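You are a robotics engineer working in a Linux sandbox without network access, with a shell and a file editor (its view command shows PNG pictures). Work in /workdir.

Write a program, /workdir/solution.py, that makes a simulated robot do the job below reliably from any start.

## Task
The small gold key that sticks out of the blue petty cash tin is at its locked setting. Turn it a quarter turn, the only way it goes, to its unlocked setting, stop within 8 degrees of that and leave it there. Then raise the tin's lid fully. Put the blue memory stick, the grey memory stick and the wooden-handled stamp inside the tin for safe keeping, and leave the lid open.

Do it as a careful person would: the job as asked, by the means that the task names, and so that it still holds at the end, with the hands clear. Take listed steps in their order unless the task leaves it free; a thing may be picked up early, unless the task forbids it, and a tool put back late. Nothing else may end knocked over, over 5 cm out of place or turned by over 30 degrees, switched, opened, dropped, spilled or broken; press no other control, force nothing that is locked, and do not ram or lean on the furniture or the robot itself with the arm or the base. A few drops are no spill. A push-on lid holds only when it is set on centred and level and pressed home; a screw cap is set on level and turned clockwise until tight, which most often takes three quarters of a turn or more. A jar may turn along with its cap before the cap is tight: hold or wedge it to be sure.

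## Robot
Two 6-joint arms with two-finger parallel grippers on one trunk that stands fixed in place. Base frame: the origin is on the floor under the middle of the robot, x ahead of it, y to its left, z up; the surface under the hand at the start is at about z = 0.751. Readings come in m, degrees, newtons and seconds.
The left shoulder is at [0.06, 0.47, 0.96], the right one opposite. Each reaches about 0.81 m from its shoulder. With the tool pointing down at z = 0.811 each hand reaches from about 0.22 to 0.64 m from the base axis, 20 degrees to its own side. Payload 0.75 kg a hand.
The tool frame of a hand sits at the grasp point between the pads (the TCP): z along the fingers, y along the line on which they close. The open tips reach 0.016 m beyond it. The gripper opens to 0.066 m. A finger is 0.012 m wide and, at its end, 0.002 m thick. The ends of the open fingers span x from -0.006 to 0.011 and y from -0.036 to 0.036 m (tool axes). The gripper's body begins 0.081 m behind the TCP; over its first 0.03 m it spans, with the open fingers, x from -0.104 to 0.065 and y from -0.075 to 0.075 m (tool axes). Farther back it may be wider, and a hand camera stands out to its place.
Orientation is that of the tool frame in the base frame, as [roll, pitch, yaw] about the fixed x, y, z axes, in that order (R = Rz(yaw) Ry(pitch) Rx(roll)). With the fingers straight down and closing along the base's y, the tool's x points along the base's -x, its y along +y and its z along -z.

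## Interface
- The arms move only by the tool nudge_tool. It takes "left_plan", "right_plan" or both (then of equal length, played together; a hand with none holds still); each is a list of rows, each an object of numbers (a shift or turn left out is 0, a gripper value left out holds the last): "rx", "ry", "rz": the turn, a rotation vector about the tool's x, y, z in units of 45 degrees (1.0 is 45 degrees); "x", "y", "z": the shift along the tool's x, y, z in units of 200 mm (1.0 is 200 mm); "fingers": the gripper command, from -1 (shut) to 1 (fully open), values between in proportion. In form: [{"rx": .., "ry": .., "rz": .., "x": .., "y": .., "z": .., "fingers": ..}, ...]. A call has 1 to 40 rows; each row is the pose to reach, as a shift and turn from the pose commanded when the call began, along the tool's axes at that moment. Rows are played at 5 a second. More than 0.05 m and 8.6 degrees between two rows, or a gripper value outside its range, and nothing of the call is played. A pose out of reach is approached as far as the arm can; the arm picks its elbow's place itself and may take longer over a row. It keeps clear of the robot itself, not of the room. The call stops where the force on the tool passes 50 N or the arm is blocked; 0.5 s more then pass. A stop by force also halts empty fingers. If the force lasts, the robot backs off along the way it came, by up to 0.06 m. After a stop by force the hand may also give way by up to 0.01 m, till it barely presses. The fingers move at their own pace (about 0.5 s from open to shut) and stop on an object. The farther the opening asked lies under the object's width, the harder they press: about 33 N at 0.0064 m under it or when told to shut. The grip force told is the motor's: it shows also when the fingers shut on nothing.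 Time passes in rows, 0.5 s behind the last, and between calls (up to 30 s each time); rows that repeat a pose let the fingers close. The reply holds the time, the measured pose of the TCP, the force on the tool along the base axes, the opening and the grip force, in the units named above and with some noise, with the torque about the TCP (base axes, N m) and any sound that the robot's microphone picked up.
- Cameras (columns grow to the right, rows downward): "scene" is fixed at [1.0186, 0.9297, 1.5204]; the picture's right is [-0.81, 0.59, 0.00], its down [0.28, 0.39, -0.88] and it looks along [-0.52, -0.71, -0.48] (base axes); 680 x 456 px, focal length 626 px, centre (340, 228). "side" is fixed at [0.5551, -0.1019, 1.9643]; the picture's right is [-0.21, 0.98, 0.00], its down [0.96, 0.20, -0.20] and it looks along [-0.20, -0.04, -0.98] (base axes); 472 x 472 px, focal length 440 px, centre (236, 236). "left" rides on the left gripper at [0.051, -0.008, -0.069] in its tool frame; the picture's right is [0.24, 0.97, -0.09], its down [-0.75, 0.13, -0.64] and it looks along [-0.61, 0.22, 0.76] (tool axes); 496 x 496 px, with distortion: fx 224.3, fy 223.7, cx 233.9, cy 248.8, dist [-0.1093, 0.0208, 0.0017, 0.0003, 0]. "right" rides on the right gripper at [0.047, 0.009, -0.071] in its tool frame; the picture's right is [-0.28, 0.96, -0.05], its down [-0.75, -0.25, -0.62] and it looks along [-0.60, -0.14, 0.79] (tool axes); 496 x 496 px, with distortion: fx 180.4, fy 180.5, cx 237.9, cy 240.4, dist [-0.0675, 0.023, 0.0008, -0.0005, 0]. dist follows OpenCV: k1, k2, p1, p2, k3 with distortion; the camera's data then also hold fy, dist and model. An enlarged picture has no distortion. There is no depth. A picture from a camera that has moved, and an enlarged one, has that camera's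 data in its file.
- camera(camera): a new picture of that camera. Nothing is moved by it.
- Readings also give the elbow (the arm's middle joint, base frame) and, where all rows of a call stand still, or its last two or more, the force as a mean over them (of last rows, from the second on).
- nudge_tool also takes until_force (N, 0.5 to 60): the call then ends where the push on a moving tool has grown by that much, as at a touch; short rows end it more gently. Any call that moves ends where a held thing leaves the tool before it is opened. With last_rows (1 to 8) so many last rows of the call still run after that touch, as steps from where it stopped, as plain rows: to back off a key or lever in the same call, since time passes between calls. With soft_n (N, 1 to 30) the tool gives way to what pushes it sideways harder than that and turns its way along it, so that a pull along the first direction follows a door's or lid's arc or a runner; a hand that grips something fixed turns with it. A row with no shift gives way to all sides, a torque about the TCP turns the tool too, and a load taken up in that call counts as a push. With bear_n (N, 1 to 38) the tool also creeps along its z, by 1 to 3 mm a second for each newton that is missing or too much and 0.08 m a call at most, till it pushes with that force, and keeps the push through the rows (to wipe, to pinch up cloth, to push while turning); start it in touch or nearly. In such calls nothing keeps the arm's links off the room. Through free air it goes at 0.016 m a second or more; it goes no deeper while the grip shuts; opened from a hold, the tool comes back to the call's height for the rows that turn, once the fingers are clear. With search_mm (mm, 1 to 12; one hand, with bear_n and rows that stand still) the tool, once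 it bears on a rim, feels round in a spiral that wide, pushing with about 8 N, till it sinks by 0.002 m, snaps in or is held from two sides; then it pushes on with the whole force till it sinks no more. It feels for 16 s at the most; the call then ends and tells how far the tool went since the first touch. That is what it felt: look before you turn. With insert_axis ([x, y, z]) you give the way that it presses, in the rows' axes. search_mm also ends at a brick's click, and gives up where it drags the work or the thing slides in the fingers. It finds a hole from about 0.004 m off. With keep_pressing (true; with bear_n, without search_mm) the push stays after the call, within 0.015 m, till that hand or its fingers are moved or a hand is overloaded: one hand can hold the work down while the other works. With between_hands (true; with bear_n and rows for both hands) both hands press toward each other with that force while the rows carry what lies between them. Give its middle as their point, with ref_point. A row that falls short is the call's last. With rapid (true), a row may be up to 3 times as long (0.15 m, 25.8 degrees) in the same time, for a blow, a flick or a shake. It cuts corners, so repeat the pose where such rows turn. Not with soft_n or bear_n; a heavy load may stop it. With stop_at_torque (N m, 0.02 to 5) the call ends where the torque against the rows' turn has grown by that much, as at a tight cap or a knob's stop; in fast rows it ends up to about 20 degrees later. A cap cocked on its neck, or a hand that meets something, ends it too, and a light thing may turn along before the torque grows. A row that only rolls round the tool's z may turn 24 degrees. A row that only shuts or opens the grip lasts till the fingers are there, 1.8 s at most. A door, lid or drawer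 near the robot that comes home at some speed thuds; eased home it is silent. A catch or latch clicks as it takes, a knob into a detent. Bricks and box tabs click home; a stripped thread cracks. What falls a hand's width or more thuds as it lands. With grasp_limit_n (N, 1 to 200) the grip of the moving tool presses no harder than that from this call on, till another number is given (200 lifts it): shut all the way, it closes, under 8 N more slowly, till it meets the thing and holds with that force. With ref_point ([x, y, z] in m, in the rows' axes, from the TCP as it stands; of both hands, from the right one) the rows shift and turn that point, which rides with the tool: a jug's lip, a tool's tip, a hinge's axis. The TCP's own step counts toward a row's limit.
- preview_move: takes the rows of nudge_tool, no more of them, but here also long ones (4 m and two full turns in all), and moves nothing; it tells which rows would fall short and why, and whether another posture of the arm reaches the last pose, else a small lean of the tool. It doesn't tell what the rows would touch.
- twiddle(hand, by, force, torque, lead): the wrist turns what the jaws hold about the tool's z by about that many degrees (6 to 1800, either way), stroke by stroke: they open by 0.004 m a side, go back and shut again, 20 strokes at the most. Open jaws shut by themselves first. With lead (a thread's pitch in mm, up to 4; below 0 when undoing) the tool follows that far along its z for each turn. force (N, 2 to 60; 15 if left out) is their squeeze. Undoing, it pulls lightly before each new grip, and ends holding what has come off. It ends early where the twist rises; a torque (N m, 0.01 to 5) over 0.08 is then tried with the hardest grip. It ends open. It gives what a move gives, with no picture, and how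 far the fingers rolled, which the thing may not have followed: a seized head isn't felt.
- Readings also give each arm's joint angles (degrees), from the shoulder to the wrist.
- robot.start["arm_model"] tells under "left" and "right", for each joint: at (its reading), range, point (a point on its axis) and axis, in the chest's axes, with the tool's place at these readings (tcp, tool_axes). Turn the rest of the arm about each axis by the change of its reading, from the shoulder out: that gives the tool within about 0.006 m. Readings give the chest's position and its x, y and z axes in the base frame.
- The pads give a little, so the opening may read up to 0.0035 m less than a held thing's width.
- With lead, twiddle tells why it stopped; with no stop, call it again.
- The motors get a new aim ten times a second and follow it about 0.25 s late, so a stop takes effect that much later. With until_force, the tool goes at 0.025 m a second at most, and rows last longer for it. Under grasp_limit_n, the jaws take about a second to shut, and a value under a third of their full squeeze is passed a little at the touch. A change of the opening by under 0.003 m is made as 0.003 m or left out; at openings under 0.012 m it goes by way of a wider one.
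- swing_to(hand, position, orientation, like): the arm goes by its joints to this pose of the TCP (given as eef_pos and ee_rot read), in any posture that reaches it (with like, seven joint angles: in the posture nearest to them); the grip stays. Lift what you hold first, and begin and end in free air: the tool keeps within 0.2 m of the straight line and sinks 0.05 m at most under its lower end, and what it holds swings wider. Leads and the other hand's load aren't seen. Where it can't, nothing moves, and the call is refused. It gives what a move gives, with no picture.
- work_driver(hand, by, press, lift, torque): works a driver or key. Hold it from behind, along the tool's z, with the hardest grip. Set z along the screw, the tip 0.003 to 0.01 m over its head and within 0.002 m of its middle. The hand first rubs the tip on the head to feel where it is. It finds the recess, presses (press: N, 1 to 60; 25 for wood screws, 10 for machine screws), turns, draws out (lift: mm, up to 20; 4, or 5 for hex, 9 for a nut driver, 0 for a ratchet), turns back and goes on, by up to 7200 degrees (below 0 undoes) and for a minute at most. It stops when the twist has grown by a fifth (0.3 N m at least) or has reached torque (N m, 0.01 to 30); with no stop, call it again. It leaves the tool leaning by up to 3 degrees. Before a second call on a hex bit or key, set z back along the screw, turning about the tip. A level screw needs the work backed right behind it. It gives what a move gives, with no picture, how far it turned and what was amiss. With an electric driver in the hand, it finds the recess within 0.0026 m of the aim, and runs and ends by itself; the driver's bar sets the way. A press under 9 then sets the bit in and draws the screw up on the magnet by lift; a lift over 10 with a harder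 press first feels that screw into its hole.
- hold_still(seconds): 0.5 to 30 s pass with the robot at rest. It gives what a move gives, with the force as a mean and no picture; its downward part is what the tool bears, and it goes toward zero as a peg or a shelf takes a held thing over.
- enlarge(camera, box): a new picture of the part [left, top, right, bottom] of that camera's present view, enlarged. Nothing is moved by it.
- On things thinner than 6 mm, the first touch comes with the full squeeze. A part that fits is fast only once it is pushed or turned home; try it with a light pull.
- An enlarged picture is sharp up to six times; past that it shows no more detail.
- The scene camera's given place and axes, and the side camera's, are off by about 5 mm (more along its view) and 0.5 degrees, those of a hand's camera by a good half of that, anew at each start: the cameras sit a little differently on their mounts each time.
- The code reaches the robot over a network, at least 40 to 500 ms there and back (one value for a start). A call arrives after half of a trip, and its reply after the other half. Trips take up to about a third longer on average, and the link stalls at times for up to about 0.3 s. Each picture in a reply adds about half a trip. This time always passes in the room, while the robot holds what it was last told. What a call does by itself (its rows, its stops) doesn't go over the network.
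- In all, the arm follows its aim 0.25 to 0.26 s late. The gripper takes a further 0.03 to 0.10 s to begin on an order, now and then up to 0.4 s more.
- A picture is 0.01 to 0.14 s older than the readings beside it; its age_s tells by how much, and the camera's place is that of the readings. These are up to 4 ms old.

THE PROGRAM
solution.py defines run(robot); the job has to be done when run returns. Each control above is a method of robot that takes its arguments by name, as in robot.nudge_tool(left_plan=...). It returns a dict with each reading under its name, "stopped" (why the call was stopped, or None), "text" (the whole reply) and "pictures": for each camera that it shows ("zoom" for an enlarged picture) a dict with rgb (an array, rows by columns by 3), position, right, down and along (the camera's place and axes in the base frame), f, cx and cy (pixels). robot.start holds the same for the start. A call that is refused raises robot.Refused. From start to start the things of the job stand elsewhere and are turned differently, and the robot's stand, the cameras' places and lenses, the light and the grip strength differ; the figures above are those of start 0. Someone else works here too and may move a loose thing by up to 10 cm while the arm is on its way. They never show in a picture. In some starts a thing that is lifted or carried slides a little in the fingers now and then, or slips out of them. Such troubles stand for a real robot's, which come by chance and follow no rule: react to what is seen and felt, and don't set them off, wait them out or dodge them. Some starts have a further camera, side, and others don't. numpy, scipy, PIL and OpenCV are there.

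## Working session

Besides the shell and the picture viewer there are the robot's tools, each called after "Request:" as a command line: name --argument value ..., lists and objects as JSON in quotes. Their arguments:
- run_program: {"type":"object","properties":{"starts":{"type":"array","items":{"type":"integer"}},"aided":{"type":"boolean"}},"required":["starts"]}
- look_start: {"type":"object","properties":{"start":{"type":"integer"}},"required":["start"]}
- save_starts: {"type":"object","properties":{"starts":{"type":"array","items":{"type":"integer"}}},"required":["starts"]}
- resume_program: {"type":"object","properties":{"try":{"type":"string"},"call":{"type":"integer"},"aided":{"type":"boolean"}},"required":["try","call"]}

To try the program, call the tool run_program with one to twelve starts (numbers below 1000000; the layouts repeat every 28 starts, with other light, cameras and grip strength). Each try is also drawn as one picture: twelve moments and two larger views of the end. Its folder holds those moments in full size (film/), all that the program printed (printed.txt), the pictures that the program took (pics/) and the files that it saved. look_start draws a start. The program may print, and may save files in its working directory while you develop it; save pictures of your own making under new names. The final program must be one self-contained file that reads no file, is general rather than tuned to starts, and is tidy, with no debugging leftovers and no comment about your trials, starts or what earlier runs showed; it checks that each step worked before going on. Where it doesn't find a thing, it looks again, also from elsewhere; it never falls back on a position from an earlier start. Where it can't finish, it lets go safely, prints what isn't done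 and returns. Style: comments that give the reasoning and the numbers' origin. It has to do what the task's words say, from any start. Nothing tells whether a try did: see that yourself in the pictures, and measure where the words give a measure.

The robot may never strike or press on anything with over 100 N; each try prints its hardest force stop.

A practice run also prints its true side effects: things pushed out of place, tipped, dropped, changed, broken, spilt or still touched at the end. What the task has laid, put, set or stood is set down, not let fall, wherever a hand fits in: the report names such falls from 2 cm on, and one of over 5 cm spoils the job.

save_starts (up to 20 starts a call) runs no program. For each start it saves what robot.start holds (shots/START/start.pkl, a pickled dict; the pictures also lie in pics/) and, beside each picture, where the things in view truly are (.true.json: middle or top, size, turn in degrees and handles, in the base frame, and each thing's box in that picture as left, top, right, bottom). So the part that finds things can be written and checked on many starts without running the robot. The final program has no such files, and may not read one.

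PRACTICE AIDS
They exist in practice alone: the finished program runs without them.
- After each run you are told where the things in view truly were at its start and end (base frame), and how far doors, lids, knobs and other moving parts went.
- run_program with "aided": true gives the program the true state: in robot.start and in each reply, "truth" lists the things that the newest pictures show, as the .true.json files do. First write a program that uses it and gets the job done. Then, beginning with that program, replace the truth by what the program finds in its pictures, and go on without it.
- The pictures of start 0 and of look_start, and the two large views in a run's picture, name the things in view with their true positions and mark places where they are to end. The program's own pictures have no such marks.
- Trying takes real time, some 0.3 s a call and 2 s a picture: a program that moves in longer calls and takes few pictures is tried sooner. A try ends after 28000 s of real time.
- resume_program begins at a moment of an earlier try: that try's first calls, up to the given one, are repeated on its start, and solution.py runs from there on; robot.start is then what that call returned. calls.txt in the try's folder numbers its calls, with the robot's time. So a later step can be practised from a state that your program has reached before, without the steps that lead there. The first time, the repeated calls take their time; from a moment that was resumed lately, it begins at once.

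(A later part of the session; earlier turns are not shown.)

```bash
cd /workdir && cat src/60_job.py
```

```text
# ---------------------------------------------------------------- the job

FACING = frame(-Y, -UP)  # in the tin's axes: fingers toward its front, hand camera below them
FLOOR = 0.004            # the height of the tin's floor; the coins on it are 2 mm thick
LID_OPEN = 105           # where the lid meets its stop
HOOKED, FORKED, LEAD = 63, 75, 7  # angles on the lid's arc: see Job.lip_pose
LID_RESTS = [0, *range(75, LID_OPEN + 1, 3)]  # in between it falls shut
OVERVIEW = [-0.03, 0.22, 0.24], 70  # a place and pitch from which the hand camera sees all
KEY_RESTS = range(0, 101, 5)  # the lock's 90 degrees and the key's play in it
CRANKS = 0, 1, 1.4, 1.8, 2.2, 1.2, 1.6, 2, 2.4, 2.8, 2, 2.8  # how hard the key is cranked, try by try
KEY_SLACK = 27           # a key that hasn't moved the lock springs back to less than this
TOUCH = 44               # what a plan costs in which the hand just touches something


def priced(choices, scales):
    """Options for Job.choose: each number of a choice costs 1 where it equals its scale."""
    return [(np.sum(np.divide(choice, scales) ** 2), choice) for choice in choices]


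def turned(pose, axes, vector):
    """A pose turned by a rotation vector that is given in other axes, about their origin."""
    return axes * Pose(0 * UP, turn(vector)) * axes.inverse() * pose


def tips_at(point, R):
    """The tool pose with these axes that puts the middle of the fingertips at a point."""
    return Pose(point - R @ [PAD_X, 0, TIP], R)


class Job:
    def __init__(self, robot):
        self.robot = robot
        self.lenses = robot.start["pictures"]
        self.fixed = [name for name in ("scene", "side") if name in self.lenses]
        self.arms = [Arm(robot, side) for side in ("left", "right")]
        self.arm = self.looked_from = self.view = None
        self.belief = Belief()
        self.reams = None
        self.key_at_stop = self.unlocked = self.opened = False
        self.cranks = iter(CRANKS)
        self.desk_error = 0.0  # how much higher than believed the desk was felt to be
        self.stamp = Stamp("stamp")
        self.things = [Stick("blue memory stick", True), Stick("grey memory stick", False), self.stamp]
        self.held = None       # the thing in the hand, its pose in the tool's axes, and the grasp

    # ------------------------------------------------------------ looking at the tin

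    def picture(self, kind="hand", point=None, radius=None):
        """A sharp, undistorted view from a camera: all of it, or of what is around a point."""
        name = self.arm.side if kind == "hand" else kind
        lens = self.lenses[name]
        size = np.array(lens["rgb"].shape[1::-1])
        box = np.r_[0, 0, size]
        if point is not None:
            eye = Pose(lens["position"], np.column_stack([lens[k] for k in ("right", "down", "along")]))
            if kind == "hand":
                eye = self.arm.now * self.arm.at_start.inverse() * eye
            x, y, depth = eye.local(point)
            if depth > 0.01:
                half = size * np.clip(lens["f"] * radius / depth / size[1], 1 / 12, 0.5)
                middle = np.array([x, y]) * lens["f"] / depth + [lens["cx"], lens["cy"]]
                middle = np.clip(middle, half, size - half)
                box = np.r_[middle - half, middle + half]
        reply = self.robot.enlarge(camera=name, box=[int(round(edge)) for edge in box])
        view = self.belief.set_camera(View(reply["pictures"]["zoom"], kind, self.arm))
        if kind == "hand":
            hide_fingers(view)
        self.view = view
        return view

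    def believe(self, belief):
        self.belief = belief
        if self.arm:
            self.arm.misread = belief.x[belief.JOINTS].copy()

    def track(self, view):
        """Update the belief from a view of the tin. Tells whether the tin was as expected."""
        belief = self.belief
        if view.kind == "hand":
            # Play in the joints changes their misreading a little as they move.
            moved = np.abs(view.read_q - self.looked_from).max()
            belief.loosen(belief.JOINTS, min(0.1 + 0.01 * moved, 0.35))
            self.looked_from = view.read_q
        marks = [LOCK, [0, HALF_DEPTH, RIM]]
        J = jacobian(lambda x: belief.set_camera(view, x).pose.local(belief.placed(marks, [BODY, LID], x)),
                     belief.x, belief.SPREAD * 0.01)
        spread = np.sqrt(np.einsum("mik,kl,mil->m", J, belief.cov, J).max())
        spread *= view.f / np.linalg.norm(belief.placed(LOCK) - view.pose.p)
        fitted, share = belief.match(view, tin_edges, min(2.2 * spread + 6, 50))
        if share > 0.45:
            self.believe(fitted)
        self.belief.set_camera(view)
        return share > 0.45

    def search_tin(self, view, height=None):
        """Find the shut tin anywhere in a view, key toward the camera. Tells whether it is there."""
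        best, most = None, 0.45
        for guess in tin_guesses(view, height):
            if level_pose(guess[:3], guess[3]).local(view.pose.p)[1] < 0:
                guess[3] -= 180
            belief = self.belief.copy()
            belief.forget_tin(guess)
            belief, share = belief.match(view, tin_edges, 0.03 * view.scale(guess[:3]))
            if share > most:
                best, most = belief, share
            if share > 0.7:
                break
        if best:
            self.believe(best)
        self.belief.set_camera(view)
        return best is not None

    def find_tin(self):
        """Seek the tin with the fixed cameras, and failing that with each hand's, high over the desk."""
        for name in self.fixed:
            if self.search_tin(View(self.lenses[name], name)) or self.search_tin(self.picture(name)):
                view = self.picture(name, self.belief.placed([0, 0, 0.04]), 0.17)
                if self.track(view) or self.search_tin(view):
                    return view
        for arm, yaw in itertools.product(self.arms, (0, 45)):
            self.take(arm)
            waist = rot(UP, -np.sign(arm.shoulder[1]) * yaw)
            arm.move(Pose(arm.shoulder + waist @ [0.33, 0, 0.21], waist @ frame(-UP + 0.25 * X, -X)), speed=0.2)
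            view = self.picture()
            if self.search_tin(view):
                return view
        raise Failure("the tin wasn't found")

    def check_tin(self):
        """Look at the shut tin from the hand; if it has been moved, find it again."""
        view = self.picture()
        self.seat_camera(view)
        if not (self.track(view) or self.search_tin(view, self.belief.tin.p[2])):
            raise Failure("the tin is lost from sight")
        return view

    def measure(self, which, angles):
        """Look at which of these angles the lid or the key is, and where the tin has slid to."""
        view = self.picture()
        for slid in (0.003, 0.03):
            self.belief.x[which] = best_angle(view, self.belief, which, angles)
            self.belief.loosen(which, 3)
            self.belief.loosen(Belief.TIN, slid * np.array([1, 1, 0, 500]))
            if self.track(view):
                return self.belief.x[which]
        raise Failure("the tin isn't as it should be")

    def take(self, arm):
        """Work with this arm from now on, and find by its fingers how its camera sits."""
        if arm is self.arm:
            return
        if self.arm:
            self.arm.move(self.arm.at_start, speed=0.2)
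        self.arm, self.looked_from = arm, arm.read_q
        self.belief.forget_arm()
        self.believe(self.belief)
        view = self.picture()
        self.seat_camera(view)
        if self.belief.tin.p.any():
            self.track(view)

    def seat_camera(self, view):
        if self.belief.spread(Belief.CAMERA["hand"])[0] > 0.002 and view.opening > OPEN - 0.002:
            fitted, share = self.belief.match(view, finger_edges, 0.12 * view.f)
            if share > 0.7:
                self.believe(fitted)
            hide_fingers(self.belief.set_camera(view))

    def approach_tin(self):
        """Find the shut tin, take the arm that can best turn its key, and look from the key's side."""
        self.belief.x[Belief.LID_ANGLE] = 0
        wrong_side = lock_missing(self.find_tin(), self.belief)
        for _ in range(2):
            self.belief.x[Belief.YAW] += 180 * wrong_side
            self.take(min(self.arms, key=lambda arm: self.plan_key(arm)[1]))
            self.look_from(*OVERVIEW)
            wrong_side = lock_missing(self.check_tin(), self.belief)
            if not wrong_side:
                return
        raise Failure("the key wasn't found")

    def survey(self):
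        """Look at the tin, its lid, the reams and the loose things from above."""
        if self.reams is None:
            self.approach_tin()
        else:
            self.look_from(*OVERVIEW)
            try:
                self.measure(Belief.LID_ANGLE, LID_RESTS)
            except Failure:
                self.approach_tin()
        self.reams = find_reams(self.view, self.belief)
        for thing in self.things:
            if not thing.handled:
                self.spot(thing, self.view, self.belief.placed([0, 0.15, 0]), 0.33)

    # ------------------------------------------------------------ moving

    @property
    def desk(self):
        return self.belief.tin.p[2] - REAMS[2] + self.desk_error

    def ground_boxes(self, but=None):
        """The desk, the reams and the loose things, each as (pose, lower corner, upper corner)."""
        boxes = [(level_pose(UP * self.desk, 0), [-2, -2, -1], [2, 2, 0])]
        if self.reams:
            boxes.append((self.reams, -REAMS - 0.003, (REAMS + 0.003) * [1, 1, 0]))
        return boxes + [box for thing in self.things if thing is not but for box in thing.boxes()]

    def tin_boxes(self):
        """The tin's four sloping walls, the key with the lock's cam behind it, and the lid."""
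        tin, size = self.belief.tin, np.array([HALF_LENGTH, HALF_DEPTH, RIM]) + 0.002
        boxes = [(tin * level_pose(0 * UP, yaw), low, size) for yaw in (0, 180)
                 for low in ([HALF_LENGTH - 0.011, -HALF_DEPTH, 0], [-HALF_LENGTH, HALF_DEPTH - 0.011, 0])]
        lid = tin * Pose(HINGE, turn(X * self.belief.x[Belief.LID_ANGLE]))
        return boxes + [(tin, [-0.012, 0.084, 0.028], [0.012, 0.114, 0.038]),
                        (tin, [-0.01, 0.055, 0.024], [0.022, 0.084, 0.042]),
                        (lid, [-HALF_LENGTH, 0, -0.003], [HALF_LENGTH, 0.18, 0.035])]

    def choose(self, path, options, boxes, width, arm=None, load=()):
        """The option (cost, arguments) whose path is cheap, in easy reach and clear of the boxes.

        Gives its arguments and its whole cost. A joint at its limit adds 25, and a touch TOUCH.
        """
        arm, hand = arm or self.arm, hand_points(width)
        points = np.vstack([hand, *load])
        # All should keep 1 cm off, but for the fingertips; the forearm is 6 cm thick.
        margins = np.r_[np.minimum(0.2 * (TIP - hand[:, 2]), 0.01), [0.01] * len(load), [0.04] * 16]
        best, least = None, np.inf
        for cost, arguments in sorted(options, key=lambda option: option[0]):
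            if cost >= least:
                break
            poses = path(*arguments)
            angles = arm.solve(poses)
            cost += max(0, 5 - arm.room(angles)) ** 2
            crowding = 0
            for pose, q in zip(poses, angles):
                if cost + crowding >= least:
                    break
                body = np.vstack([pose(points), np.linspace(*arm.chain(q)[1][2:4], 16)])
                lack = max((margins - box_distance(place.local(body), low, high)).max() for place, low, high in boxes)
                crowding = max(crowding, TOUCH * (max(lack, 0) / 0.01) ** 2)
            if cost + crowding < least:
                best, least = arguments, cost + crowding
        return best, least

    def look_from(self, place, pitch):
        """Go to a reachable pose near a place (in the tin's axes), facing the tin and pitched down."""
        tin = self.belief.tin
        home = unit((self.arm.shoulder - tin(place)) * [1, 1, 0])

        def path(more, yaw, nearer):
            return [Pose(tin(place) + home * nearer, tin.R @ rot(UP, yaw) @ rot(X, pitch + more) @ FACING)]
        ways = itertools.product(range(-30, 31, 10), range(-40, 61, 10), (0, 0.03, 0.06, 0.1, 0.15))
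        way, _ = self.choose(path, priced(ways, [15, 20, 0.04]), self.tin_boxes(), OPEN)
        self.travel(*path(*way), OPEN)

    def lifted(self, pose):
        """A pose raised, if need be, till the fingers and their load pass 3 cm over the tin's rim."""
        points = [[PAD_X, side * OPEN / 2, TIP] for side in (-1, 1)]
        if self.held:
            points = np.vstack([points, self.held[1](self.held[0].corners)])
        return self.arm.raised(pose, UP * max(self.belief.tin.p[2] + RIM + 0.03 - pose(points)[:, 2].min(), 0))

    def travel(self, goal, width=None):
        """Go up, over with all joints turning evenly, and down to a pose."""
        ends = [self.arm.solve([self.lifted(pose)])[0] for pose in (self.arm.now, goal)]
        steps = int(np.abs(ends[1] - ends[0]).max() / 7) + 2
        self.arm.move(*[self.lifted(self.arm.pose(q)) for q in np.linspace(*ends, steps)], goal,
                      speed=0.16, width=width)

    # ------------------------------------------------------------ the key

    def key_pose(self, first, lean, angle, back=0.0):
        """The fingertips over nearly all of the key's bow, turned about the lock, or drawn back."""
        R = rot(UP, lean) @ rot(Y, max(angle, first)) @ FACING
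        return tips_at(self.belief.placed(LOCK + Y * (0.009 + back)), self.belief.tin.R @ R)

    def plan_key(self, arm):
        """The wrist's first angle and the hand's lean, both nought if the arm reaches, and the cost."""
        def path(first, lean):
            return [self.key_pose(first, lean, angle, 0.004) for angle in range(0, 121, 30)]
        return self.choose(path, priced(itertools.product(range(0, 25, 4), range(-16, 17)), [8, 1.5]),
                           self.ground_boxes(), 0.02, arm)

    def face_key(self):
        """Bring the half-open fingers up to the key. Gives the plan for turning it, and its angle."""
        self.look_from([0, 0.165, 0.1], 25)
        self.check_tin()
        plan, _ = self.plan_key(self.arm)
        pose = self.key_pose(*plan, min(self.belief.x[Belief.KEY_ANGLE], 97))
        self.arm.move(self.arm.raised(pose, self.belief.tin.R @ [0, 0.025, 0.01]), width=0.04)
        return plan, self.measure(Belief.KEY_ANGLE, KEY_RESTS)

    def take_key(self, plan, angle):
        pose = self.key_pose(*plan, angle)
        self.arm.move(pose, speed=0.1)
        self.arm.settle(pose)
        self.arm.grip(0)

    def leave_key(self, plan, back):
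        """Let go of the key, maybe draw back, and look. Gives the plan for going on, and its angle."""
        swung = abs(plan[1]) > 2  # a leaning hand swings the tin round to it
< truncated lines 304-390 >
...es at 2 N."""
        arm = self.arm
        arm.move(hand(-1.8, 0.035), width=0)
        self.check_tin()
        arm.move(hand(-1.8), speed=0.04)
        arm.settle(hand(-1.8))
        # A lid that sticks would lift the tin with it. Spread between the lip and the
        # lock 15 mm below it, the fingers prise it off by 5 degrees.
        arm.move(hand(0), hand(2))
        arm.move(hand(3), hand(4), hand(5.5), width=0.03)
        arm.move(hand(10), width=0)
        if self.measure(Belief.LID_ANGLE, [8]) < 3:
            arm.move(hand(-1.8), speed=0.03)
            raise Failure("the lid doesn't rise")
        arm.move(*map(hand, np.linspace(13, HOOKED, 18)))
        arm.grip(0.026)  # the lid's edge sinks in between the fingers

    def ease_lid(self, hand, angle):
        """Pinch the lid's front wall, so lightly that no twist is forced on the tin, and lead it to its stop."""
        arm = self.arm
        arm.move(hand(angle), speed=0.07)
        arm.grip(0, force=6)
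        if arm.width < 0.006:  # lip and wall are 10 mm thick
            if angle == FORKED:
                arm.move(*map(hand, range(HOOKED, 5, -5)))
            raise Failure("the fingers missed the lid")
        rest = LID_OPEN - self.measure(Belief.LID_ANGLE, [angle - LEAD])
        hinge = self.belief.tin * level_pose(HINGE, 0)
        arm.move(*[turned(arm.now, hinge, X * by) for by in np.linspace(0, rest, int(rest / 2.5) + 2)[1:]])
        arm.grip(0.034)
        arm.move(arm.raised(arm.now, hinge.R @ [0, 0.07, 0.019]), speed=0.07)

    def raise_lid(self):
        """Past 77 degrees the lid would fall open by itself, and its knock can tip the tin over."""
        for _ in range(4):
            angle = self.belief.x[Belief.LID_ANGLE]
            if angle > LID_OPEN - 4:
                return
            hand = self.plan_lid()
            if angle > 70:
                self.travel(hand(angle, 0.04), 0.026)
                self.ease_lid(hand, angle + LEAD)
            else:
                self.hook_lid(hand)
                self.ease_lid(hand, FORKED)
            self.survey()
        raise Failure("the lid doesn't stay open")

    # ------------------------------------------------------------ the loose things

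    def in_tin(self, places):
        return np.all(np.abs(self.belief.tin.local(places)[..., :2]) < [HALF_LENGTH - 0.01, HALF_DEPTH - 0.01], -1)

    def spot(self, thing, view, centre, radius):
        """Seek a thing in a view, within a radius of a point. Tells whether it is there."""
        tin, reams = self.belief.tin, self.reams
        blocked = view.cover(reams(box_corners(-REAMS, REAMS * [1, 1, 0])),
                             *[self.belief.placed(corners, part) for part, corners in BLUE_PARTS])

        def on_desk(places):
            return sample(blocked.view(np.uint8), view.project(places)[None])[0] == 0

        def on_reams(places):
            return np.all(np.abs(reams.local(places)[..., :2]) < REAMS[:2], -1) & ~self.in_tin(places)

        levels = [(self.desk, on_desk)]
        if thing.handled:
            levels += [(tin.p[2] + FLOOR, self.in_tin)] + [(tin.p[2], on_reams)] * thing.tumbled
        sightings = [sighting for level, possible in levels
                     for sighting in thing.sightings(view, np.r_[centre[:2], level], radius, possible)]
        if thing.pose:  # less is needed to believe that it still is where it was
            sightings = [(score + 0.12 * (pose.gap(thing.pose)[0] < 0.015), pose) for score, pose in sightings]
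        score, pose = max(sightings, key=lambda sighting: sighting[0], default=(0, None))
        if score > 0.52:
            thing.pose = pose
        return score > 0.52

    def glance(self, thing, radius):
        """Look from where the hand is at where a thing should be."""
        view = self.picture("hand", thing.middle(), radius)
        if thing is not self.stamp and not self.stamp.handled:  # it is tall enough to be in the way
            self.spot(self.stamp, view, thing.middle(), 0.2)
        return self.spot(thing, view, thing.middle(), radius + 0.03)

    def search(self, thing):
        """Look for a thing all about the tin, first from the place nearest to where it was."""
        tin = self.belief.tin
        places = [[-0.03, 0.22, 0.24], [0.15, 0.24, 0.16], [-0.18, 0.3, 0.16], [-0.22, 0.12, 0.16],
                  [0, 0.07, 0.16], [0, 0.36, 0.16], [0.22, 0.12, 0.2]]
        if thing.pose:
            places.sort(key=lambda place: np.linalg.norm((tin(place - 0.05 * Y) - thing.pose.p)[:2]))
        for place in places:
            self.look_from(place, 80)
            view = self.picture()
            self.track(view)
            if self.spot(thing, view, tin(place - 0.05 * Y), 0.25):
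                return
        for name, side in itertools.product(self.fixed, (-1, 1)):
            centre = tin([0.15 * side, 0.15, -REAMS[2]])
            if self.spot(thing, self.picture(name, centre, 0.22), centre, 0.25):
                return
        raise Hopeless("it wasn't found")

    def grasp_pose(self, thing, point, way, width, pitch, lean):
        """The pads on a point, but no deeper than what the thing rests on lets the fingertips go."""
        R = rot(UP, way - 90) @ rot(X, lean) @ rot(Y, -pitch) @ frame(-UP, -X)
        pose = Pose(point - R @ [PAD_X, 0, -0.002], R)
        tips = pose(np.vstack([finger_corners(width, side, 0) for side in (-1, 1)]))
        return pose.shifted(R[:, 2] / R[2, 2] * max(thing.level - tips[:, 2].min(), 0))

    def plan_grasp(self, thing):
        """The poses of a grasp, from the grasp itself upward, the fingers' opening, and the cost.

        The hand has to lean out by about 25 degrees to reach into the tin, so it grasps like that.
        """
        tin = self.belief.tin
        beyond = tin.local(thing.pose.p) * [1, 1, 0]
        beyond -= np.clip(beyond, [-HALF_LENGTH, -HALF_DEPTH, 0], [HALF_LENGTH, HALF_DEPTH, 0])
        away, now = tin.R @ beyond / max(np.linalg.norm(beyond), 0.001), heading(self.arm.now.R[:, 1])

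        def path(drift, *grasp):
            pose = self.grasp_pose(thing, *grasp)
            poses = [pose] + [self.arm.raised(pose, (UP + drift * away) * height) for height in (0.035, 0.07, 0.1)]
            return poses + [self.lifted(poses[-1])]

        best = None, np.inf, OPEN
        for width in sorted({grip[3] for grip in thing.grips()}):
            opening = min(width + thing.SPARE, OPEN)
            options = [(cost + ((pitch - 25) / 15) ** 2 + (lean / 8) ** 2 + 3 * drift + (wrap(way - now) / 120) ** 2,
                        (drift, point, way, opening, pitch, lean))
                       for cost, point, way, size, leans in thing.grips() if size == width
                       for pitch in range(-20, 46, 5) for lean in leans for drift in (0, 0.3)]
            if best[1] > min(cost for cost, _ in options):
                grasp, cost = self.choose(path, options, self.ground_boxes(thing) + self.tin_boxes(), opening)
                if cost < best[1]:
                    best = path(*grasp), cost, opening
        return best

    def touch_down(self, pose):
        """Lower the hand in small steps to about a pose, till it stops following. Tells whether it did.

        Friction alone holds it back by up to 3 mm. The arm is so soft that 3 mm more is a few newtons.
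        """
        slack = 0.003
        for above in np.arange(0.005, -0.016, -0.003):
            self.arm.move(pose.shifted(UP * above), speed=0.04)
            lag = self.arm.now.p[2] - pose.p[2] - above
            if lag > max(slack, 0) + 0.003:
                return True
            slack = min(slack, lag)
        return False

    def pick_up(self, thing):
        """Close in on a thing, looking again at each stage, since it may be moved meanwhile."""
        arm = self.arm
        for _ in range(4):
            poses, cost, opening = self.plan_grasp(thing)
            if cost > 1.5 * TOUCH:
                raise Failure("the hand can't get at it")
            if np.all(np.less(arm.now.gap(poses[3]), [0.045, 30])):
                break
            self.travel(poses[3], OPEN)
            if not self.glance(thing, 0.13):
                self.search(thing)
        arm.move(*poses[3:0:-1], width=opening)
        before = thing.pose
        if not self.glance(thing, 0.07) or np.linalg.norm(thing.hold(before) - thing.hold(thing.pose)) > 0.015:
            arm.move(*poses[2:4])
            raise Failure("it has moved")
        correction = thing.shift(before)
        grasp, over = correction * poses[0], correction * poses[0].toward(poses[1], 0.45)
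        arm.move(over, speed=0.06)
        arm.settle(over, 0.002)
        if grasp([PAD_X, 0, TIP])[2] > thing.level + 0.012:
            arm.move(grasp, speed=0.04)
        elif self.touch_down(grasp):
            felt = arm.now.p[2] - grasp.p[2]
            if abs(thing.level - self.desk) < 0.01:
                self.desk_error = np.clip(self.desk_error + felt, -0.005, 0.005)
            thing.pose = thing.pose.shifted(UP * felt)
            arm.move(arm.now.shifted(UP * 0.0007))  # fingertips that scrape along would jam
        arm.grip(0)
        if arm.width < 0.004:
            arm.grip(opening)
            arm.move(*poses[1:4])
            raise Failure("the fingers missed it")
        self.held = thing, arm.now.inverse() * thing.pose, arm.now
        thing.handled = True
        arm.move(*poses[1:], speed=0.1)

    def plan_place(self):
        """The pose in which the held thing rests on the tin's floor, clear of the walls and the others.

        The stamp has to be set down upright, so the end of the tin that is nearest is kept for it.
        """
        thing, in_hand, grasp = self.held
        tin, load = self.belief.tin, in_hand(thing.corners)
        near = np.sign(tin.local(self.arm.shoulder)[0])
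        others = [other.pose(other.corners) for other in self.things if other.stowed]
        if thing is not self.stamp:
            others += [tin(ring(radius, 0) + [0.07 * near, 0, 0]) for radius in (0.015, 0.032)]
        others, wanted = np.vstack(others + [tin.p + 1])[:, :2], 0.02 if thing is self.stamp else 0.012
        home = heading(self.arm.shoulder - tin.p) - heading(grasp.R @ [1, 0, -1])
        options = []
        for yaw, tilt in itertools.product((0, 20, -20, 40, -40, 65, -65, 90, -90, 135, -135, 180), thing.TILTS):
            R = rot(UP, home + yaw) @ grasp.R @ rot(Y, tilt)
            foot = np.r_[(R @ thing.middle(in_hand))[:2], (load @ R[2]).min()]
            for u, n in itertools.product(np.arange(-0.075, 0.08, 0.015), np.arange(-0.03, 0.04, 0.015)):
                pose = Pose(tin([u, n, FLOOR]) - foot, R)
                lack = max(wanted - cdist(pose(load)[:, :2], others).min(), 0)
                cost = (yaw / 40) ** 2 + (tilt / 12) ** 2 + (n / 0.03) ** 2 + (lack / 0.002) ** 2
                options.append((cost + 8 * (0.075 - near * u), [pose]))
        boxes = self.tin_boxes() + (self.stamp.boxes() if self.stamp.stowed else [])
        (pose,), cost = self.choose(lambda pose: [pose, self.lifted(pose)], options, boxes,
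                                    min(self.arm.width + 0.014, OPEN), load=load)
        return pose, cost

    def set_down(self, pose):
        """Lower the held thing to a pose until it rests, and let go of it."""
        arm, (thing, in_hand, _) = self.arm, self.held
        arm.move(arm.raised(pose, UP * 0.02), speed=0.08)
        self.touch_down(pose.shifted(UP * 0.002))
        thing.pose, self.held = arm.now * in_hand, None
        arm.grip(min(arm.width + 0.014, OPEN))
        arm.move(arm.raised(pose, UP * 0.03), arm.raised(pose, UP * 0.085), speed=0.08)

    def put_in(self):
        tin = self.belief.tin
        pose, cost = self.plan_place()
        if cost > 2 * TOUCH:
            raise Failure("there is no place for it in the tin")
        self.travel(self.lifted(pose))
        if self.arm.width < 0.004:
            raise Stopped("it has slipped out")
        self.belief.loosen(Belief.TIN, [0.002, 0.002, 0, 1])
        self.track(self.picture())
        self.set_down(self.belief.tin * tin.inverse() * pose)

    def let_go(self):
        """Free the hand: what it still holds goes back to where it was taken from."""
        arm = self.arm
        if self.held and arm.width > 0.004:
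            self.travel(arm.raised(self.held[2], UP * 0.03))
            self.set_down(self.held[2])
        elif self.held:
            thing, self.held = self.held[0], None
            thing.pose, thing.tumbled = arm.now, True
        if arm.width < 0.025:
            arm.grip(0.03)

    def put_away(self, thing):
        seen = thing.pose is not None
        for _ in range(5):
            try:
                self.let_go()
                if not seen:
                    self.search(thing)
                if self.in_tin(thing.middle()):
                    thing.stowed = True
                    return
                self.pick_up(thing)
                self.put_in()
                self.arm.grip(OPEN)
                seen = self.glance(thing, 0.07)
            except Hopeless:
                raise
            except Failure:
                seen = False
        raise Failure("it couldn't be put in")

    # ------------------------------------------------------------ the whole

    def back_off(self):
        """Let go and draw the hand clear of what it was working on."""
        if self.arm:
            self.let_go()
            now = self.arm.now
            self.arm.move(self.arm.raised(now, -0.04 * now.R[:, 2]), speed=0.06)

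    def open_tin(self):
        """Turn the key and raise the lid, or see that both still are as they should be."""
        for tries_left in (3, 2, 1, 0):
            self.unlocked = self.opened = False
            try:
                self.survey()
                self.turn_key()
                self.unlocked = True
                self.raise_lid()
                self.opened = True
                return
            except Failure as failure:
                self.back_off()
                if isinstance(failure, Hopeless) or not tries_left:
                    raise

    def work(self):
        self.open_tin()
        for thing in self.things:
            try:
                self.put_away(thing)
            except Failure as failure:
                print(f"Leaving the {thing.name}: {failure}.")
                self.back_off()
        self.open_tin()
        self.look_from(*OVERVIEW)

    def undone(self):
        steps = {"turning the key": self.unlocked, "raising the lid": self.opened}
        steps.update({f"putting the {thing.name} into the tin": thing.stowed for thing in self.things})
        return [step for step, done in steps.items() if not done]


def run(robot):
    job = Job(robot)
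    try:
        job.work()
    except (Failure, robot.Refused) as failure:
        print(f"Giving up: {failure}.")
    for step in job.undone():
        print(f"Not done: {step}.")
```

```bash
cd /workdir && sed -n 300,395p src/60_job.py
```

```text
    def leave_key(self, plan, back):
        """Let go of the key, maybe draw back, and look. Gives the plan for going on, and its angle."""
        swung = abs(plan[1]) > 2  # a leaning hand swings the tin round to it
        self.arm.grip(0.04)
        if back or swung:
            self.arm.move(self.arm.raised(self.arm.now, self.belief.tin.R @ Y * 0.025), speed=0.06)
        if swung:
            self.belief.loosen(Belief.TIN, [0.015, 0.015, 0, 6])
            return self.face_key()
        angle = self.measure(Belief.KEY_ANGLE, KEY_RESTS)
        return self.plan_key(self.arm)[0], angle

    def free_lock(self, plan, crank):
        """Try to get the lock past its first 10 degrees, where it is stiff.

        The key winds up in its slot and passes on the most, 0.35 N m, at about 45 degrees; much
        farther on it would twist out. Tilted down in the slot and pushed aside, it also works as a
        crank. A crank of 1 presses down with some 7 N, which keeps the tin from sliding.
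        """
        arm, slot = self.arm, self.belief.tin * level_pose(LOCK - 0.005 * Y, 0)
        # Pushing in by 2 mm keeps the key home. A hand that swings the tin pushes farther, so
        # that no corner of it comes out over the things on the desk.
        push = max(0.002, HALF_LENGTH * np.radians(abs(plan[1]) - 1))

        def hand(angle, down=0.0, aside=0.0):
            tilt = [-10 * min(crank, 1) * down, 0, 8 * np.sqrt(crank) * aside]
            load = slot.R @ [-0.006 * aside, 0, -0.01 * down] * crank
            return turned(self.key_pose(*plan, angle, -push), slot, tilt).shifted(load)
        stroke = [hand(0, 0.7), hand(14, 1, 0.3), hand(38, 1, 0.8), hand(62, 1, 1), hand(42, 0.5, 0.5), hand(38)]
        if crank and self.choose(lambda: stroke, [(0, ())], self.ground_boxes(), 0)[1] > 1.5 * TOUCH:
            return plan, 0
        self.take_key(plan, 0)
        arm.play(arm.solve(stroke), rapid=True)
        stuck = arm.twist > 0.08
        if stuck:  # unwind the key, or it may stay wedged
            arm.play(arm.solve([hand(20), hand(0)]), rapid=True)
        plan, angle = self.leave_key(plan, back=False)
        return plan, angle if stuck else max(angle, KEY_SLACK)

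    def turn_to_stop(self, plan, angle):
        """Turn the key well up against the lock's stop, and back to where no twist is left in it.

        The lock trails the hand by 12 degrees, and 20 more wind the key up to 0.3 N m. If they
        don't, the key has slipped round in its slot, and it goes all the way back.
        """
        hand = partial(self.key_pose, *plan, back=-0.002)
        self.take_key(plan, min(angle, 98))
        self.arm.move(*[hand(to) for to in (*range(int(angle), 122, 7), 122, 122, 122)], speed=0.16)
        self.key_at_stop = self.arm.twist > 0.17
        self.arm.move(*[hand(to) for to in range(114, 97 if self.key_at_stop else 0, -8)], speed=0.17)
        return self.leave_key(plan, back=True)

    def turn_key(self):
        """A picture gives the key's angle only within some 12 degrees, so the stop has to set it."""
        plan, angle = self.face_key()
        while not (self.key_at_stop and angle > 78):
            crank = next(self.cranks, None)
            if crank is None:
                raise Hopeless("the key won't turn")
            if angle < KEY_SLACK:
                plan, angle = self.free_lock(plan, crank)
            if angle >= KEY_SLACK:
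                plan, angle = self.turn_to_stop(plan, angle)

    # ------------------------------------------------------------ the lid

    def lip_pose(self, yaws, angle, back=0.0):
        """The hand with its fingertips at an angle on the arc of the lid's lip, or drawn back.

        Up to HOOKED the shut tips sit in the corner under the lip; once the lid leans on them only
        lightly, they slide 22 mm aside, clear of the lock's keeper. From FORKED on the fingers lie
        flat along both sides of the lid's front wall, their tips LEAD ahead of its edge.
        """
        tin = self.belief.tin
        pitch = np.interp(angle, [HOOKED, FORKED, 180], [0, FORKED - LEAD - 88, 180 - LEAD - 88])
        R = rot(X, pitch) @ rot(UP, np.interp(angle, [20, HOOKED], yaws)) @ rot(Y, 90) @ FACING
        aside = np.interp(angle, [45, HOOKED], [0, 0.022 * np.sign(tin.local(self.arm.shoulder)[0])])
        radius = np.interp(angle, [33, 45], [0.171, 0.173])
        pose = tips_at(self.belief.placed(HINGE + rot(X, angle) @ [aside, radius, 0.0005]), tin.R @ R)
        return pose.shifted(-pose.R[:, 2] * back)

    def plan_lid(self):
        """The hand's pose as a function of the angle on the lid's arc."""
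        def path(*yaws):
            return [self.lip_pose(yaws, 0, 0.035)] + [self.lip_pose(yaws, angle) for angle in range(1, 112, 11)]
        yaws = itertools.product(range(-16, 33, 8), range(-30, 51, 10))
        return partial(self.lip_pose, self.choose(path, priced(yaws, [12, 20]), self.ground_boxes(), 0)[0])

    def hook_lid(self, hand):
        """Lift the shut lid by its lip till it is nearly upright, following its arc: the tin slides at 2 N."""
        arm = self.arm
        arm.move(hand(-1.8, 0.035), width=0)
        self.check_tin()
        arm.move(hand(-1.8), speed=0.04)
        arm.settle(hand(-1.8))
```

```bash
cd /workdir && cat src/30_arm.py; cat dev/t_lid.py; cat dev/hooks.py
```

```text
# ---------------------------------------------------------------- the arm

OPEN = 0.066   # the gripper's full opening
TIP = 0.016    # how far the fingertips reach beyond the TCP
PAD_X = 0.003  # the middle of the pads lies this far along the tool's x


def finger_corners(width, side, length):
    """The end of a finger, a wedge, in tool axes; side is -1 or 1."""
    return np.array([[PAD_X + s * (0.005 + 0.255 * d),
                      side * (width / 2 + 0.0535 * d + outer * (0.0017 + 0.242 * d)), TIP - d]
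                     for d in (0, length) for s in (-1, 1) for outer in (0, 1)])


def hand_points(width):
    """Points, at most 12 mm apart, all over the hand with its fingers so far open (tool axes)."""
    rail = max(0.062, width / 2 + 0.042)
    points = [[PAD_X + s * (0.005 + 0.255 * d), side * (width / 2 + 0.002 + 0.3 * d + 3 * d * d), TIP - d]
              for d in np.linspace(0, 0.06, 7) for s in (-1, -0.3, 0.3, 1) for side in (-1, 1)]
    for low, high in (([-0.02, -rail, -0.092], [0.022, rail, -0.066]),
                      ([0.03, -0.02, -0.09], [0.068, 0.02, -0.066]),       # the hand camera
                      ([-0.104, -0.022, -0.135], [-0.05, 0.022, -0.088]),  # the block opposite it
                      ([-0.03, -0.03, -0.22], [0.03, 0.03, -0.1])):        # motor and wrist
        grid = np.array(list(itertools.product(*[np.linspace(a, b, int((b - a) / 0.012) + 2)
                                                 for a, b in zip(low, high)])))
        points += list(grid[box_distance(grid, np.array(low), np.array(high)) > -1e-6])
    return np.array(points)


class Linkage:
    """The kinematics of one arm: waist, shoulder, elbow and a wrist whose three axes meet."""

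    # The joints' axes with all of them at zero, where forearm and hand point straight up.
    AXES = np.array([-UP, Y, Y, -UP, Y, -UP])

    def __init__(self, start, side):
        model = start["arm_model"][side]
        self.low, self.high = np.delete(model["range"], 2, 0).T  # the third reading never moves
        shoulder, elbow, wrist = np.array(model["point"])[[1, 3, 5]]
        self.lengths = np.linalg.norm([elbow - shoulder, wrist - elbow, model["tcp"] - wrist], axis=1)
        self.shoulder = shoulder + start["chest position"]
        # The upper arm is cranked, so the arm is straight where the elbow reads this angle.
        bend = np.degrees(np.arccos(unit(elbow - shoulder) @ unit(wrist - elbow)))
        self.crank = model["at"][3] - bend

    def chain(self, q):
        """The tool's pose, and a point and the direction of each joint's axis."""
        upper, fore, hand = self.lengths
        links = [0 * UP, rot(Y, self.crank) @ UP * upper, UP * fore, 0 * UP, 0 * UP, UP * hand]
        R, points, axes = np.eye(3), [self.shoulder], []
        for axis, angle, link in zip(self.AXES, q, links):
            axes.append(R @ axis)
            R = R @ turn(axis * angle)
            points.append(points[-1] + R @ link)
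        return Pose(points[-1], R), np.array(points[:-1]), np.array(axes)

    def pose(self, q):
        return self.chain(q)[0]

    def solve(self, poses):
        """The joint angles along a path, elbow up; out of reach, those of the arm stretched that way."""
        upper, fore, hand = self.lengths
        R = np.array([pose.R for pose in poses])
        wrist = np.array([pose.p for pose in poses]) - hand * R[:, :, 2] - self.shoulder
        far = np.linalg.norm(wrist, axis=1)
        waist = np.arctan2(wrist[:, 1], wrist[:, 0])
        bend = np.arccos(np.clip((far ** 2 - upper ** 2 - fore ** 2) / (2 * upper * fore), -1, 1))
        lean = np.arccos(wrist[:, 2] / far) - np.arctan2(fore * np.sin(bend), upper + fore * np.cos(bend))
        M = Rotation.from_euler("ZY", np.c_[waist, lean + bend]).inv().as_matrix() @ R
        q = np.c_[-waist, lean, bend, -np.arctan2(M[:, 1, 2], M[:, 0, 2]),
                  np.arccos(np.clip(M[:, 2, 2], -1, 1)), -np.arctan2(M[:, 2, 1], -M[:, 2, 0])]
        return np.degrees(np.unwrap(q, axis=0)) + [0, -self.crank, self.crank, 0, 0, 0]

    def room(self, path):
        """The fewest degrees left on a path to a joint's limit, or to a straight elbow or wrist."""
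        return min((path - self.low).min(), (self.high - path).min(),
                   (path[:, 2].min() - self.crank - 9) / 3, (path[:, 4].min() - 12) / 2)

    def raised(self, pose, by):
        """A pose shifted, and drawn toward the shoulder if that would take it out of reach."""
        upper, fore, hand = self.lengths
        wrist = pose([0, 0, -hand]) - self.shoulder
        most = max(np.linalg.norm(wrist), 0.96 * (upper + fore))
        wrist += by
        excess = np.linalg.norm(wrist[:2]) - np.sqrt(max(most ** 2 - wrist[2] ** 2, 0.04))
        return pose.shifted(by - unit(wrist * [1, 1, 0]) * max(excess, 0))

    def weight(self, q):
        """The torque of the arm's own weight on each joint, in N m."""
        pose, points, axes = self.chain(q)
        loads = [(8.3, points[2], 2), (5.9, points[4], 3), (8.8, pose([0, 0, -0.1]), 6)]
        return sum(newtons * np.sum(np.cross(at - points, UP) * axes, axis=1) * (np.arange(6) < joints)
                   for newtons, at, joints in loads)


class Arm(Linkage):
    """Moves one arm to true poses, allowing for sag, friction and misread joint angles."""

    # Measured on each joint: it gives by SAG degrees per N m of weight, and friction holds it
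    # short of its aim by DRAG degrees plus LOADED_DRAG per N m.
    SAG = np.array([0, 0.155, 0.10, 0.46, 0.6, 0])
    DRAG = np.array([0.17, 0.64, 0.45, 0.2, 0.3, 0.2])
    LOADED_DRAG = np.array([0, 0.055, 0, 0.04, 0, 0])

    def __init__(self, robot, side):
        super().__init__(robot.start, side)
        self.robot, self.side = robot, side
        self.misread = np.zeros(6)  # true joint angles less those read; learnt from the pictures
        self.read(robot.start)
        self.at_start = self.reading
        self.aim = None  # the pose last commanded, from which the rows of a call count

    def read(self, reply):
        def value(name):
            return reply[f"{self.side}_{name}"]
        self.reading = Pose(value("eef_pos"),
                            Rotation.from_euler("xyz", value("ee_rot"), degrees=True).as_matrix())
        self.read_q = self.solve([self.reading])[0]
        self.width = value("grip_width")
        self.twist = self.reading.R[:, 2] @ value("torque")  # friction alone shows as up to 0.1 N m
        return reply

    @property
    def q(self):
        return self.read_q + self.misread

    @property
    def now(self):
        return self.pose(self.q)

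    def room(self, path):
        """The limits hold both for the true angles and for those read."""
        return min(super().room(path), super().room(path - self.misread))

    def command_for(self, q, way):
        """The pose to command so that the joints, turning the given ways, get to q."""
        weight = self.weight(q)
        return self.pose(q - self.misread + self.SAG * weight
                         + (self.DRAG + self.LOADED_DRAG * np.abs(weight)) * way)

    def take_aim(self):
        """Command the present pose outright, for when the last aim isn't known."""
        self.aim = self.command_for(self.q, 0)
        with warnings.catch_warnings():
            warnings.simplefilter("ignore")  # a level tool is in gimbal lock, which does no harm
            angles = Rotation.from_matrix(self.aim.R).as_euler("xyz", degrees=True)
        try:
            self.read(self.robot.swing_to(hand=self.side, position=self.aim.p.tolist(),
                                          orientation=angles.tolist()))
        except self.robot.Refused:
            self.aim = self.reading

    def send(self, rows, aim, **how):
        stopped = self.read(self.robot.nudge_tool(**{self.side + "_plan": rows}, **how))["stopped"]
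        self.aim = None if stopped else aim
        if stopped:
            raise Stopped(stopped)

    def play(self, path, width=None, rapid=False):
        """Go through these joint angles, one a row."""
        if self.aim is None:
            self.take_aim()
        aims, last = [self.aim], self.q
        for q in path:
            before, aim = aims[-1], self.command_for(q, np.clip((q - last) / 0.08, -1, 1))
            shift, angle = before.gap(aim)
            # A row may go 0.05 m and 8.6 degrees, a rapid one three times as far.
            parts = int(max(shift / 0.045, angle / 8.5) / (3 if rapid else 1)) + 1
            aims += [before.toward(aim, (k + 1) / parts) for k in range(parts)]
            last = q
        for first in range(1, len(aims), 40):
            rows = []
            for aim in aims[first:first + 40]:
                step = self.aim.inverse() * aim
                numbers = np.r_[step.p / 0.2, rotvec(step.R) / 45].tolist()
                rows.append(dict(zip(("x", "y", "z", "rx", "ry", "rz"), numbers)))
                if width is not None:
                    rows[-1]["fingers"] = 2 * width / OPEN - 1
            self.send(rows, aim, rapid=rapid)
        if self.now.gap(self.pose(last))[0] > 0.025:  # friction alone leaves it half as far off
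            raise Stopped("something is in the arm's way")

    def move(self, *goals, speed=0.12, width=None):
        """Go in straight lines through the goals, at so many m/s (and 250 degrees to the metre)."""
        poses = [self.now]
        for goal in goals:
            start = poses[-1]
            shift, angle = start.gap(goal)
            rows = int(max(shift, angle / 250) / speed * 5) + 1
            poses += [start.toward(goal, (k + 1) / rows) for k in range(rows)]
        path = self.solve(poses)
        if self.room(path) < min(-2.5, self.room(path[:1])):
            raise Failure("a pose is out of the arm's reach")
        self.play(path[1:], width)

    def settle(self, goal, within=0.0012):
        """Work the hand up to a pose against the joints' friction."""
        for _ in range(3):
            shift, angle = self.now.gap(goal)
            if shift < within and angle < 1.5:
                break
            self.move(goal)

    def grip(self, width, force=200):
        self.send([{"fingers": 2 * width / OPEN - 1}], self.aim, grasp_limit_n=force)


exec(open('/workdir/dev/t_plan.py').read().split("def describe")[0])
def one(s):
    j=setup(s); j.belief.x[6:9]+=j.belief.tin.R@[0,-0.008,0]; t0=time.time(); h=j.plan_lid(); q=j.arm.solve([h(a) for a in range(0,113,4)]+[h(112)])
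    return f"{s}{j.arm.side[0]} {h.args[0]} r{j.arm.room(q[:-1]):.0f}/{j.arm.room(q[-1:]):.0f} {time.time()-t0:.1f}s"
if __name__=='__main__': print(' | '.join(Pool(2).map(one,range(28))))


# ---- development hooks
import pickle as _pk, traceback as _tb, sys as _sys
np.set_printoptions(precision=4, suppress=True, linewidth=250)
_S = dict(n=0, truth={}, t=0, calls=0, log=None)
def log(*a):
    if _S['log'] is None: _S['log'] = open('log.txt', 'w')
    _S['log'].write(' '.join(' '.join(map(str, a)).split()) + '\n'); _S['log'].flush()
def _who(k=2):
    f = _sys._getframe(k); o = []
    while f and len(o) < 3:
        if f.f_code.co_name not in ('w', 'go', 'move', 'play', 'send', 'sweep', 'sweep_to', 'run', '<genexpr>', '<lambda>') and f.f_code.co_filename == log.__code__.co_filename: o.append(f.f_code.co_name)
        f = f.f_back
    return '<'.join(o[:2])
class _Robot:
    def __init__(s, r): s._r = r; s.start = r.start; s.Refused = r.Refused; s._t(r.start)
    def _t(s, r):
        for t in r.get('truth') or []: _S['truth'][t['name']] = t
        _S['t'] = r.get('t', _S['t']); _S['last'] = r
    def __getattr__(s, k):
        def call(**kw):
            try: r = getattr(s._r, k)(**kw)
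            except s.Refused as e: log('REFUSED', k, e); raise
            _S['calls'] += 1; s._t(r)
            x = [l for l in r['text'].split('\n') if l.startswith('heard')]
            if x or r['stopped']: log('!!', k, r['stopped'], x)
            return r
        return call
def _wrap(cls, name, after):
    f = getattr(cls, name)
    def w(self, *a, **k):
        r = f(self, *a, **k); after(self, r, *a, **k); return r
    setattr(cls, name, w)
def _play(s, r, path, *a, **k):
    g = s.pose(path[-1]); n = s.now
    log(f"c{_S['calls']} t{_S['t']:.0f} play {_who()} n={len(path)} p={n.p.round(3)} err={((n.p-g.p)*1000).round(1)} {n.gap(g)[1]:.1f}d q={s.q.round(0)} F={np.array(_S['last'][s.side+'_wrist_force']).round(0)} w={s.width} gf={_S['last'].get(s.side+'_finger_force')} tw={s.twist:.2f}")
    _S.setdefault('moves', []).append(dict(path=np.array(path), q=s.q, F=np.array(_S['last'][s.side+'_wrist_force']), who=_who(), ok=r))
_wrap(Arm, 'play', _play)
_wrap(Arm, 'grip', lambda s, r, *a, **k: log(f"c{_S['calls']} grip {a} w={s.width} gf={_S['last'].get(s.side+'_finger_force')} p={s.now.p} F={np.array(_S['last'][s.side+'_wrist_force']).round(0)}"))
def _pic(j, v, kind="hand", *a, **k):
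    _S['n'] += 1; v.n = _S['n']; arm = j.arm
    pic = dict(_S['last']['pictures']['zoom'])
    d = dict(pic=pic, cam=arm.side if kind == 'hand' else kind, truth=dict(_S['truth']), now=_S['last'].get('truth'), x=j.belief.x.copy(), cov=j.belief.cov.copy(), who=_who())
    if arm: d.update(p=arm.reading.p, R=arm.reading.R, q=arm.read_q, w=arm.width)
    _pk.dump(d, open('v%02d.pkl' % v.n, 'wb')); log(f"c{_S['calls']} PIC v{v.n:02d} {kind} {_who()}")
_wrap(Job, 'picture', _pic)
def _truth():
    T = _S['truth']
    if 'petty cash tin' not in T: return ''
    t = T['petty cash tin']; g = lambda n: T.get(n, {}).get('now')
    return f"TRUE {t['centre'][:2]} {t['foot_top_z'][0]} {wrap(t['yaw']+180)} tilt{t['tilt']} lid {g('petty cash tin lid')} lock {g('petty cash tin lock')}" + _keyout()
def _keyout():
    T = _S['truth']
    try: return " k%.0f" % (1000 * np.linalg.norm(np.subtract(T['petty cash key']['centre'], T['petty cash tin lock']['pivot'])) - 21)
    except KeyError: return ""
def _match(b, r, v, fe, reach):
    f, q = r; o = ''
    if v.kind == 'hand':
        t0 = b.tin.inverse() * b.set_camera(v).tool; t1 = f.tin.inverse() * f.set_camera(v).tool
        o = f"tip {(t1([PAD_X,0,TIP])*1000).round(1)} innov {((t1.p-t0.p)*1000).round(1)} dq {f.x[:6].round(1)}"
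    log(f"   match {fe.__name__[:3]} r{reach:.0f} q={q:.2f} tin {f.x[6:9].round(3)} {f.x[9]:.1f} s{f.x[10]:.3f} lid {f.x[11]:.1f} key {f.x[12]:.1f} {o} {_truth()}")
_wrap(Belief, 'match', _match)
_wrap(Job, 'choose', lambda j, r, *a, **k: 3 < r[1] < 150 and 'grasp' not in _who() and 'place' not in _who() and log('   choose', _who(), r[0], round(r[1], 1)))
_TN = {'blue memory stick': 'backup memory stick', 'grey memory stick': 'archive memory stick', 'stamp': 'paid stamp'}
def _tt(th):
    t = _S['truth'].get(_TN[th.name])
    return f"TRUE {np.round(t['centre'],3)} z0 {t['foot_top_z'][0]} yaw {t['yaw']} tilt {t['tilt']}" if t else ''
def _spot(j, r, th, v, c, rad):
    log(f"   spot {th.name[:5]} {r}", f"{th.middle().round(3)} z0 {th.level:.3f} yaw {heading(th.pose.R[:,0]):.0f} up {th.pose.R[2,2]:.1f}" if r else '', 'sc', _S.get('sc'), _tt(th)); _S['sc'] = []
_wrap(Job, 'spot', _spot)
def _sight(cls):
    f = cls.sightings
    def w(self, *a, **k):
        r = list(f(self, *a, **k)); _S.setdefault('sc', []).extend(round(float(x[0]), 2) for x in r); return r
    cls.sightings = w
_sight(Stick); _sight(Stamp)
def _ori(p): return f"z{p.R[:,2].round(2)} y{p.R[:,1].round(2)}"
_wrap(Job, 'plan_grasp', lambda j, r, th: log(f"   grasp {th.name[:5]} cost {r[1]:.1f} open {r[2]:.3f} {r[0][0].p.round(3)} {_ori(r[0][0])}"))
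_wrap(Job, 'plan_place', lambda j, r: log(f"   place cost {r[1]:.1f} {j.belief.tin.local(r[0].p).round(3)} {_ori(r[0])}"))
_fi = Failure.__init__
def _finit(s, *a): log('FAILURE', type(s).__name__, *a); _fi(s, *a)
Failure.__init__ = _finit
_run = run
def run(robot):
    try: _run(_Robot(robot))
    except BaseException: log('CRASH', _tb.format_exc()); raise
    finally:
        log('END t', _S['t'], 'calls', _S['calls'], 'pics', _S['n']); _pk.dump(_S.get('moves'), open('moves.pkl', 'wb'))
```

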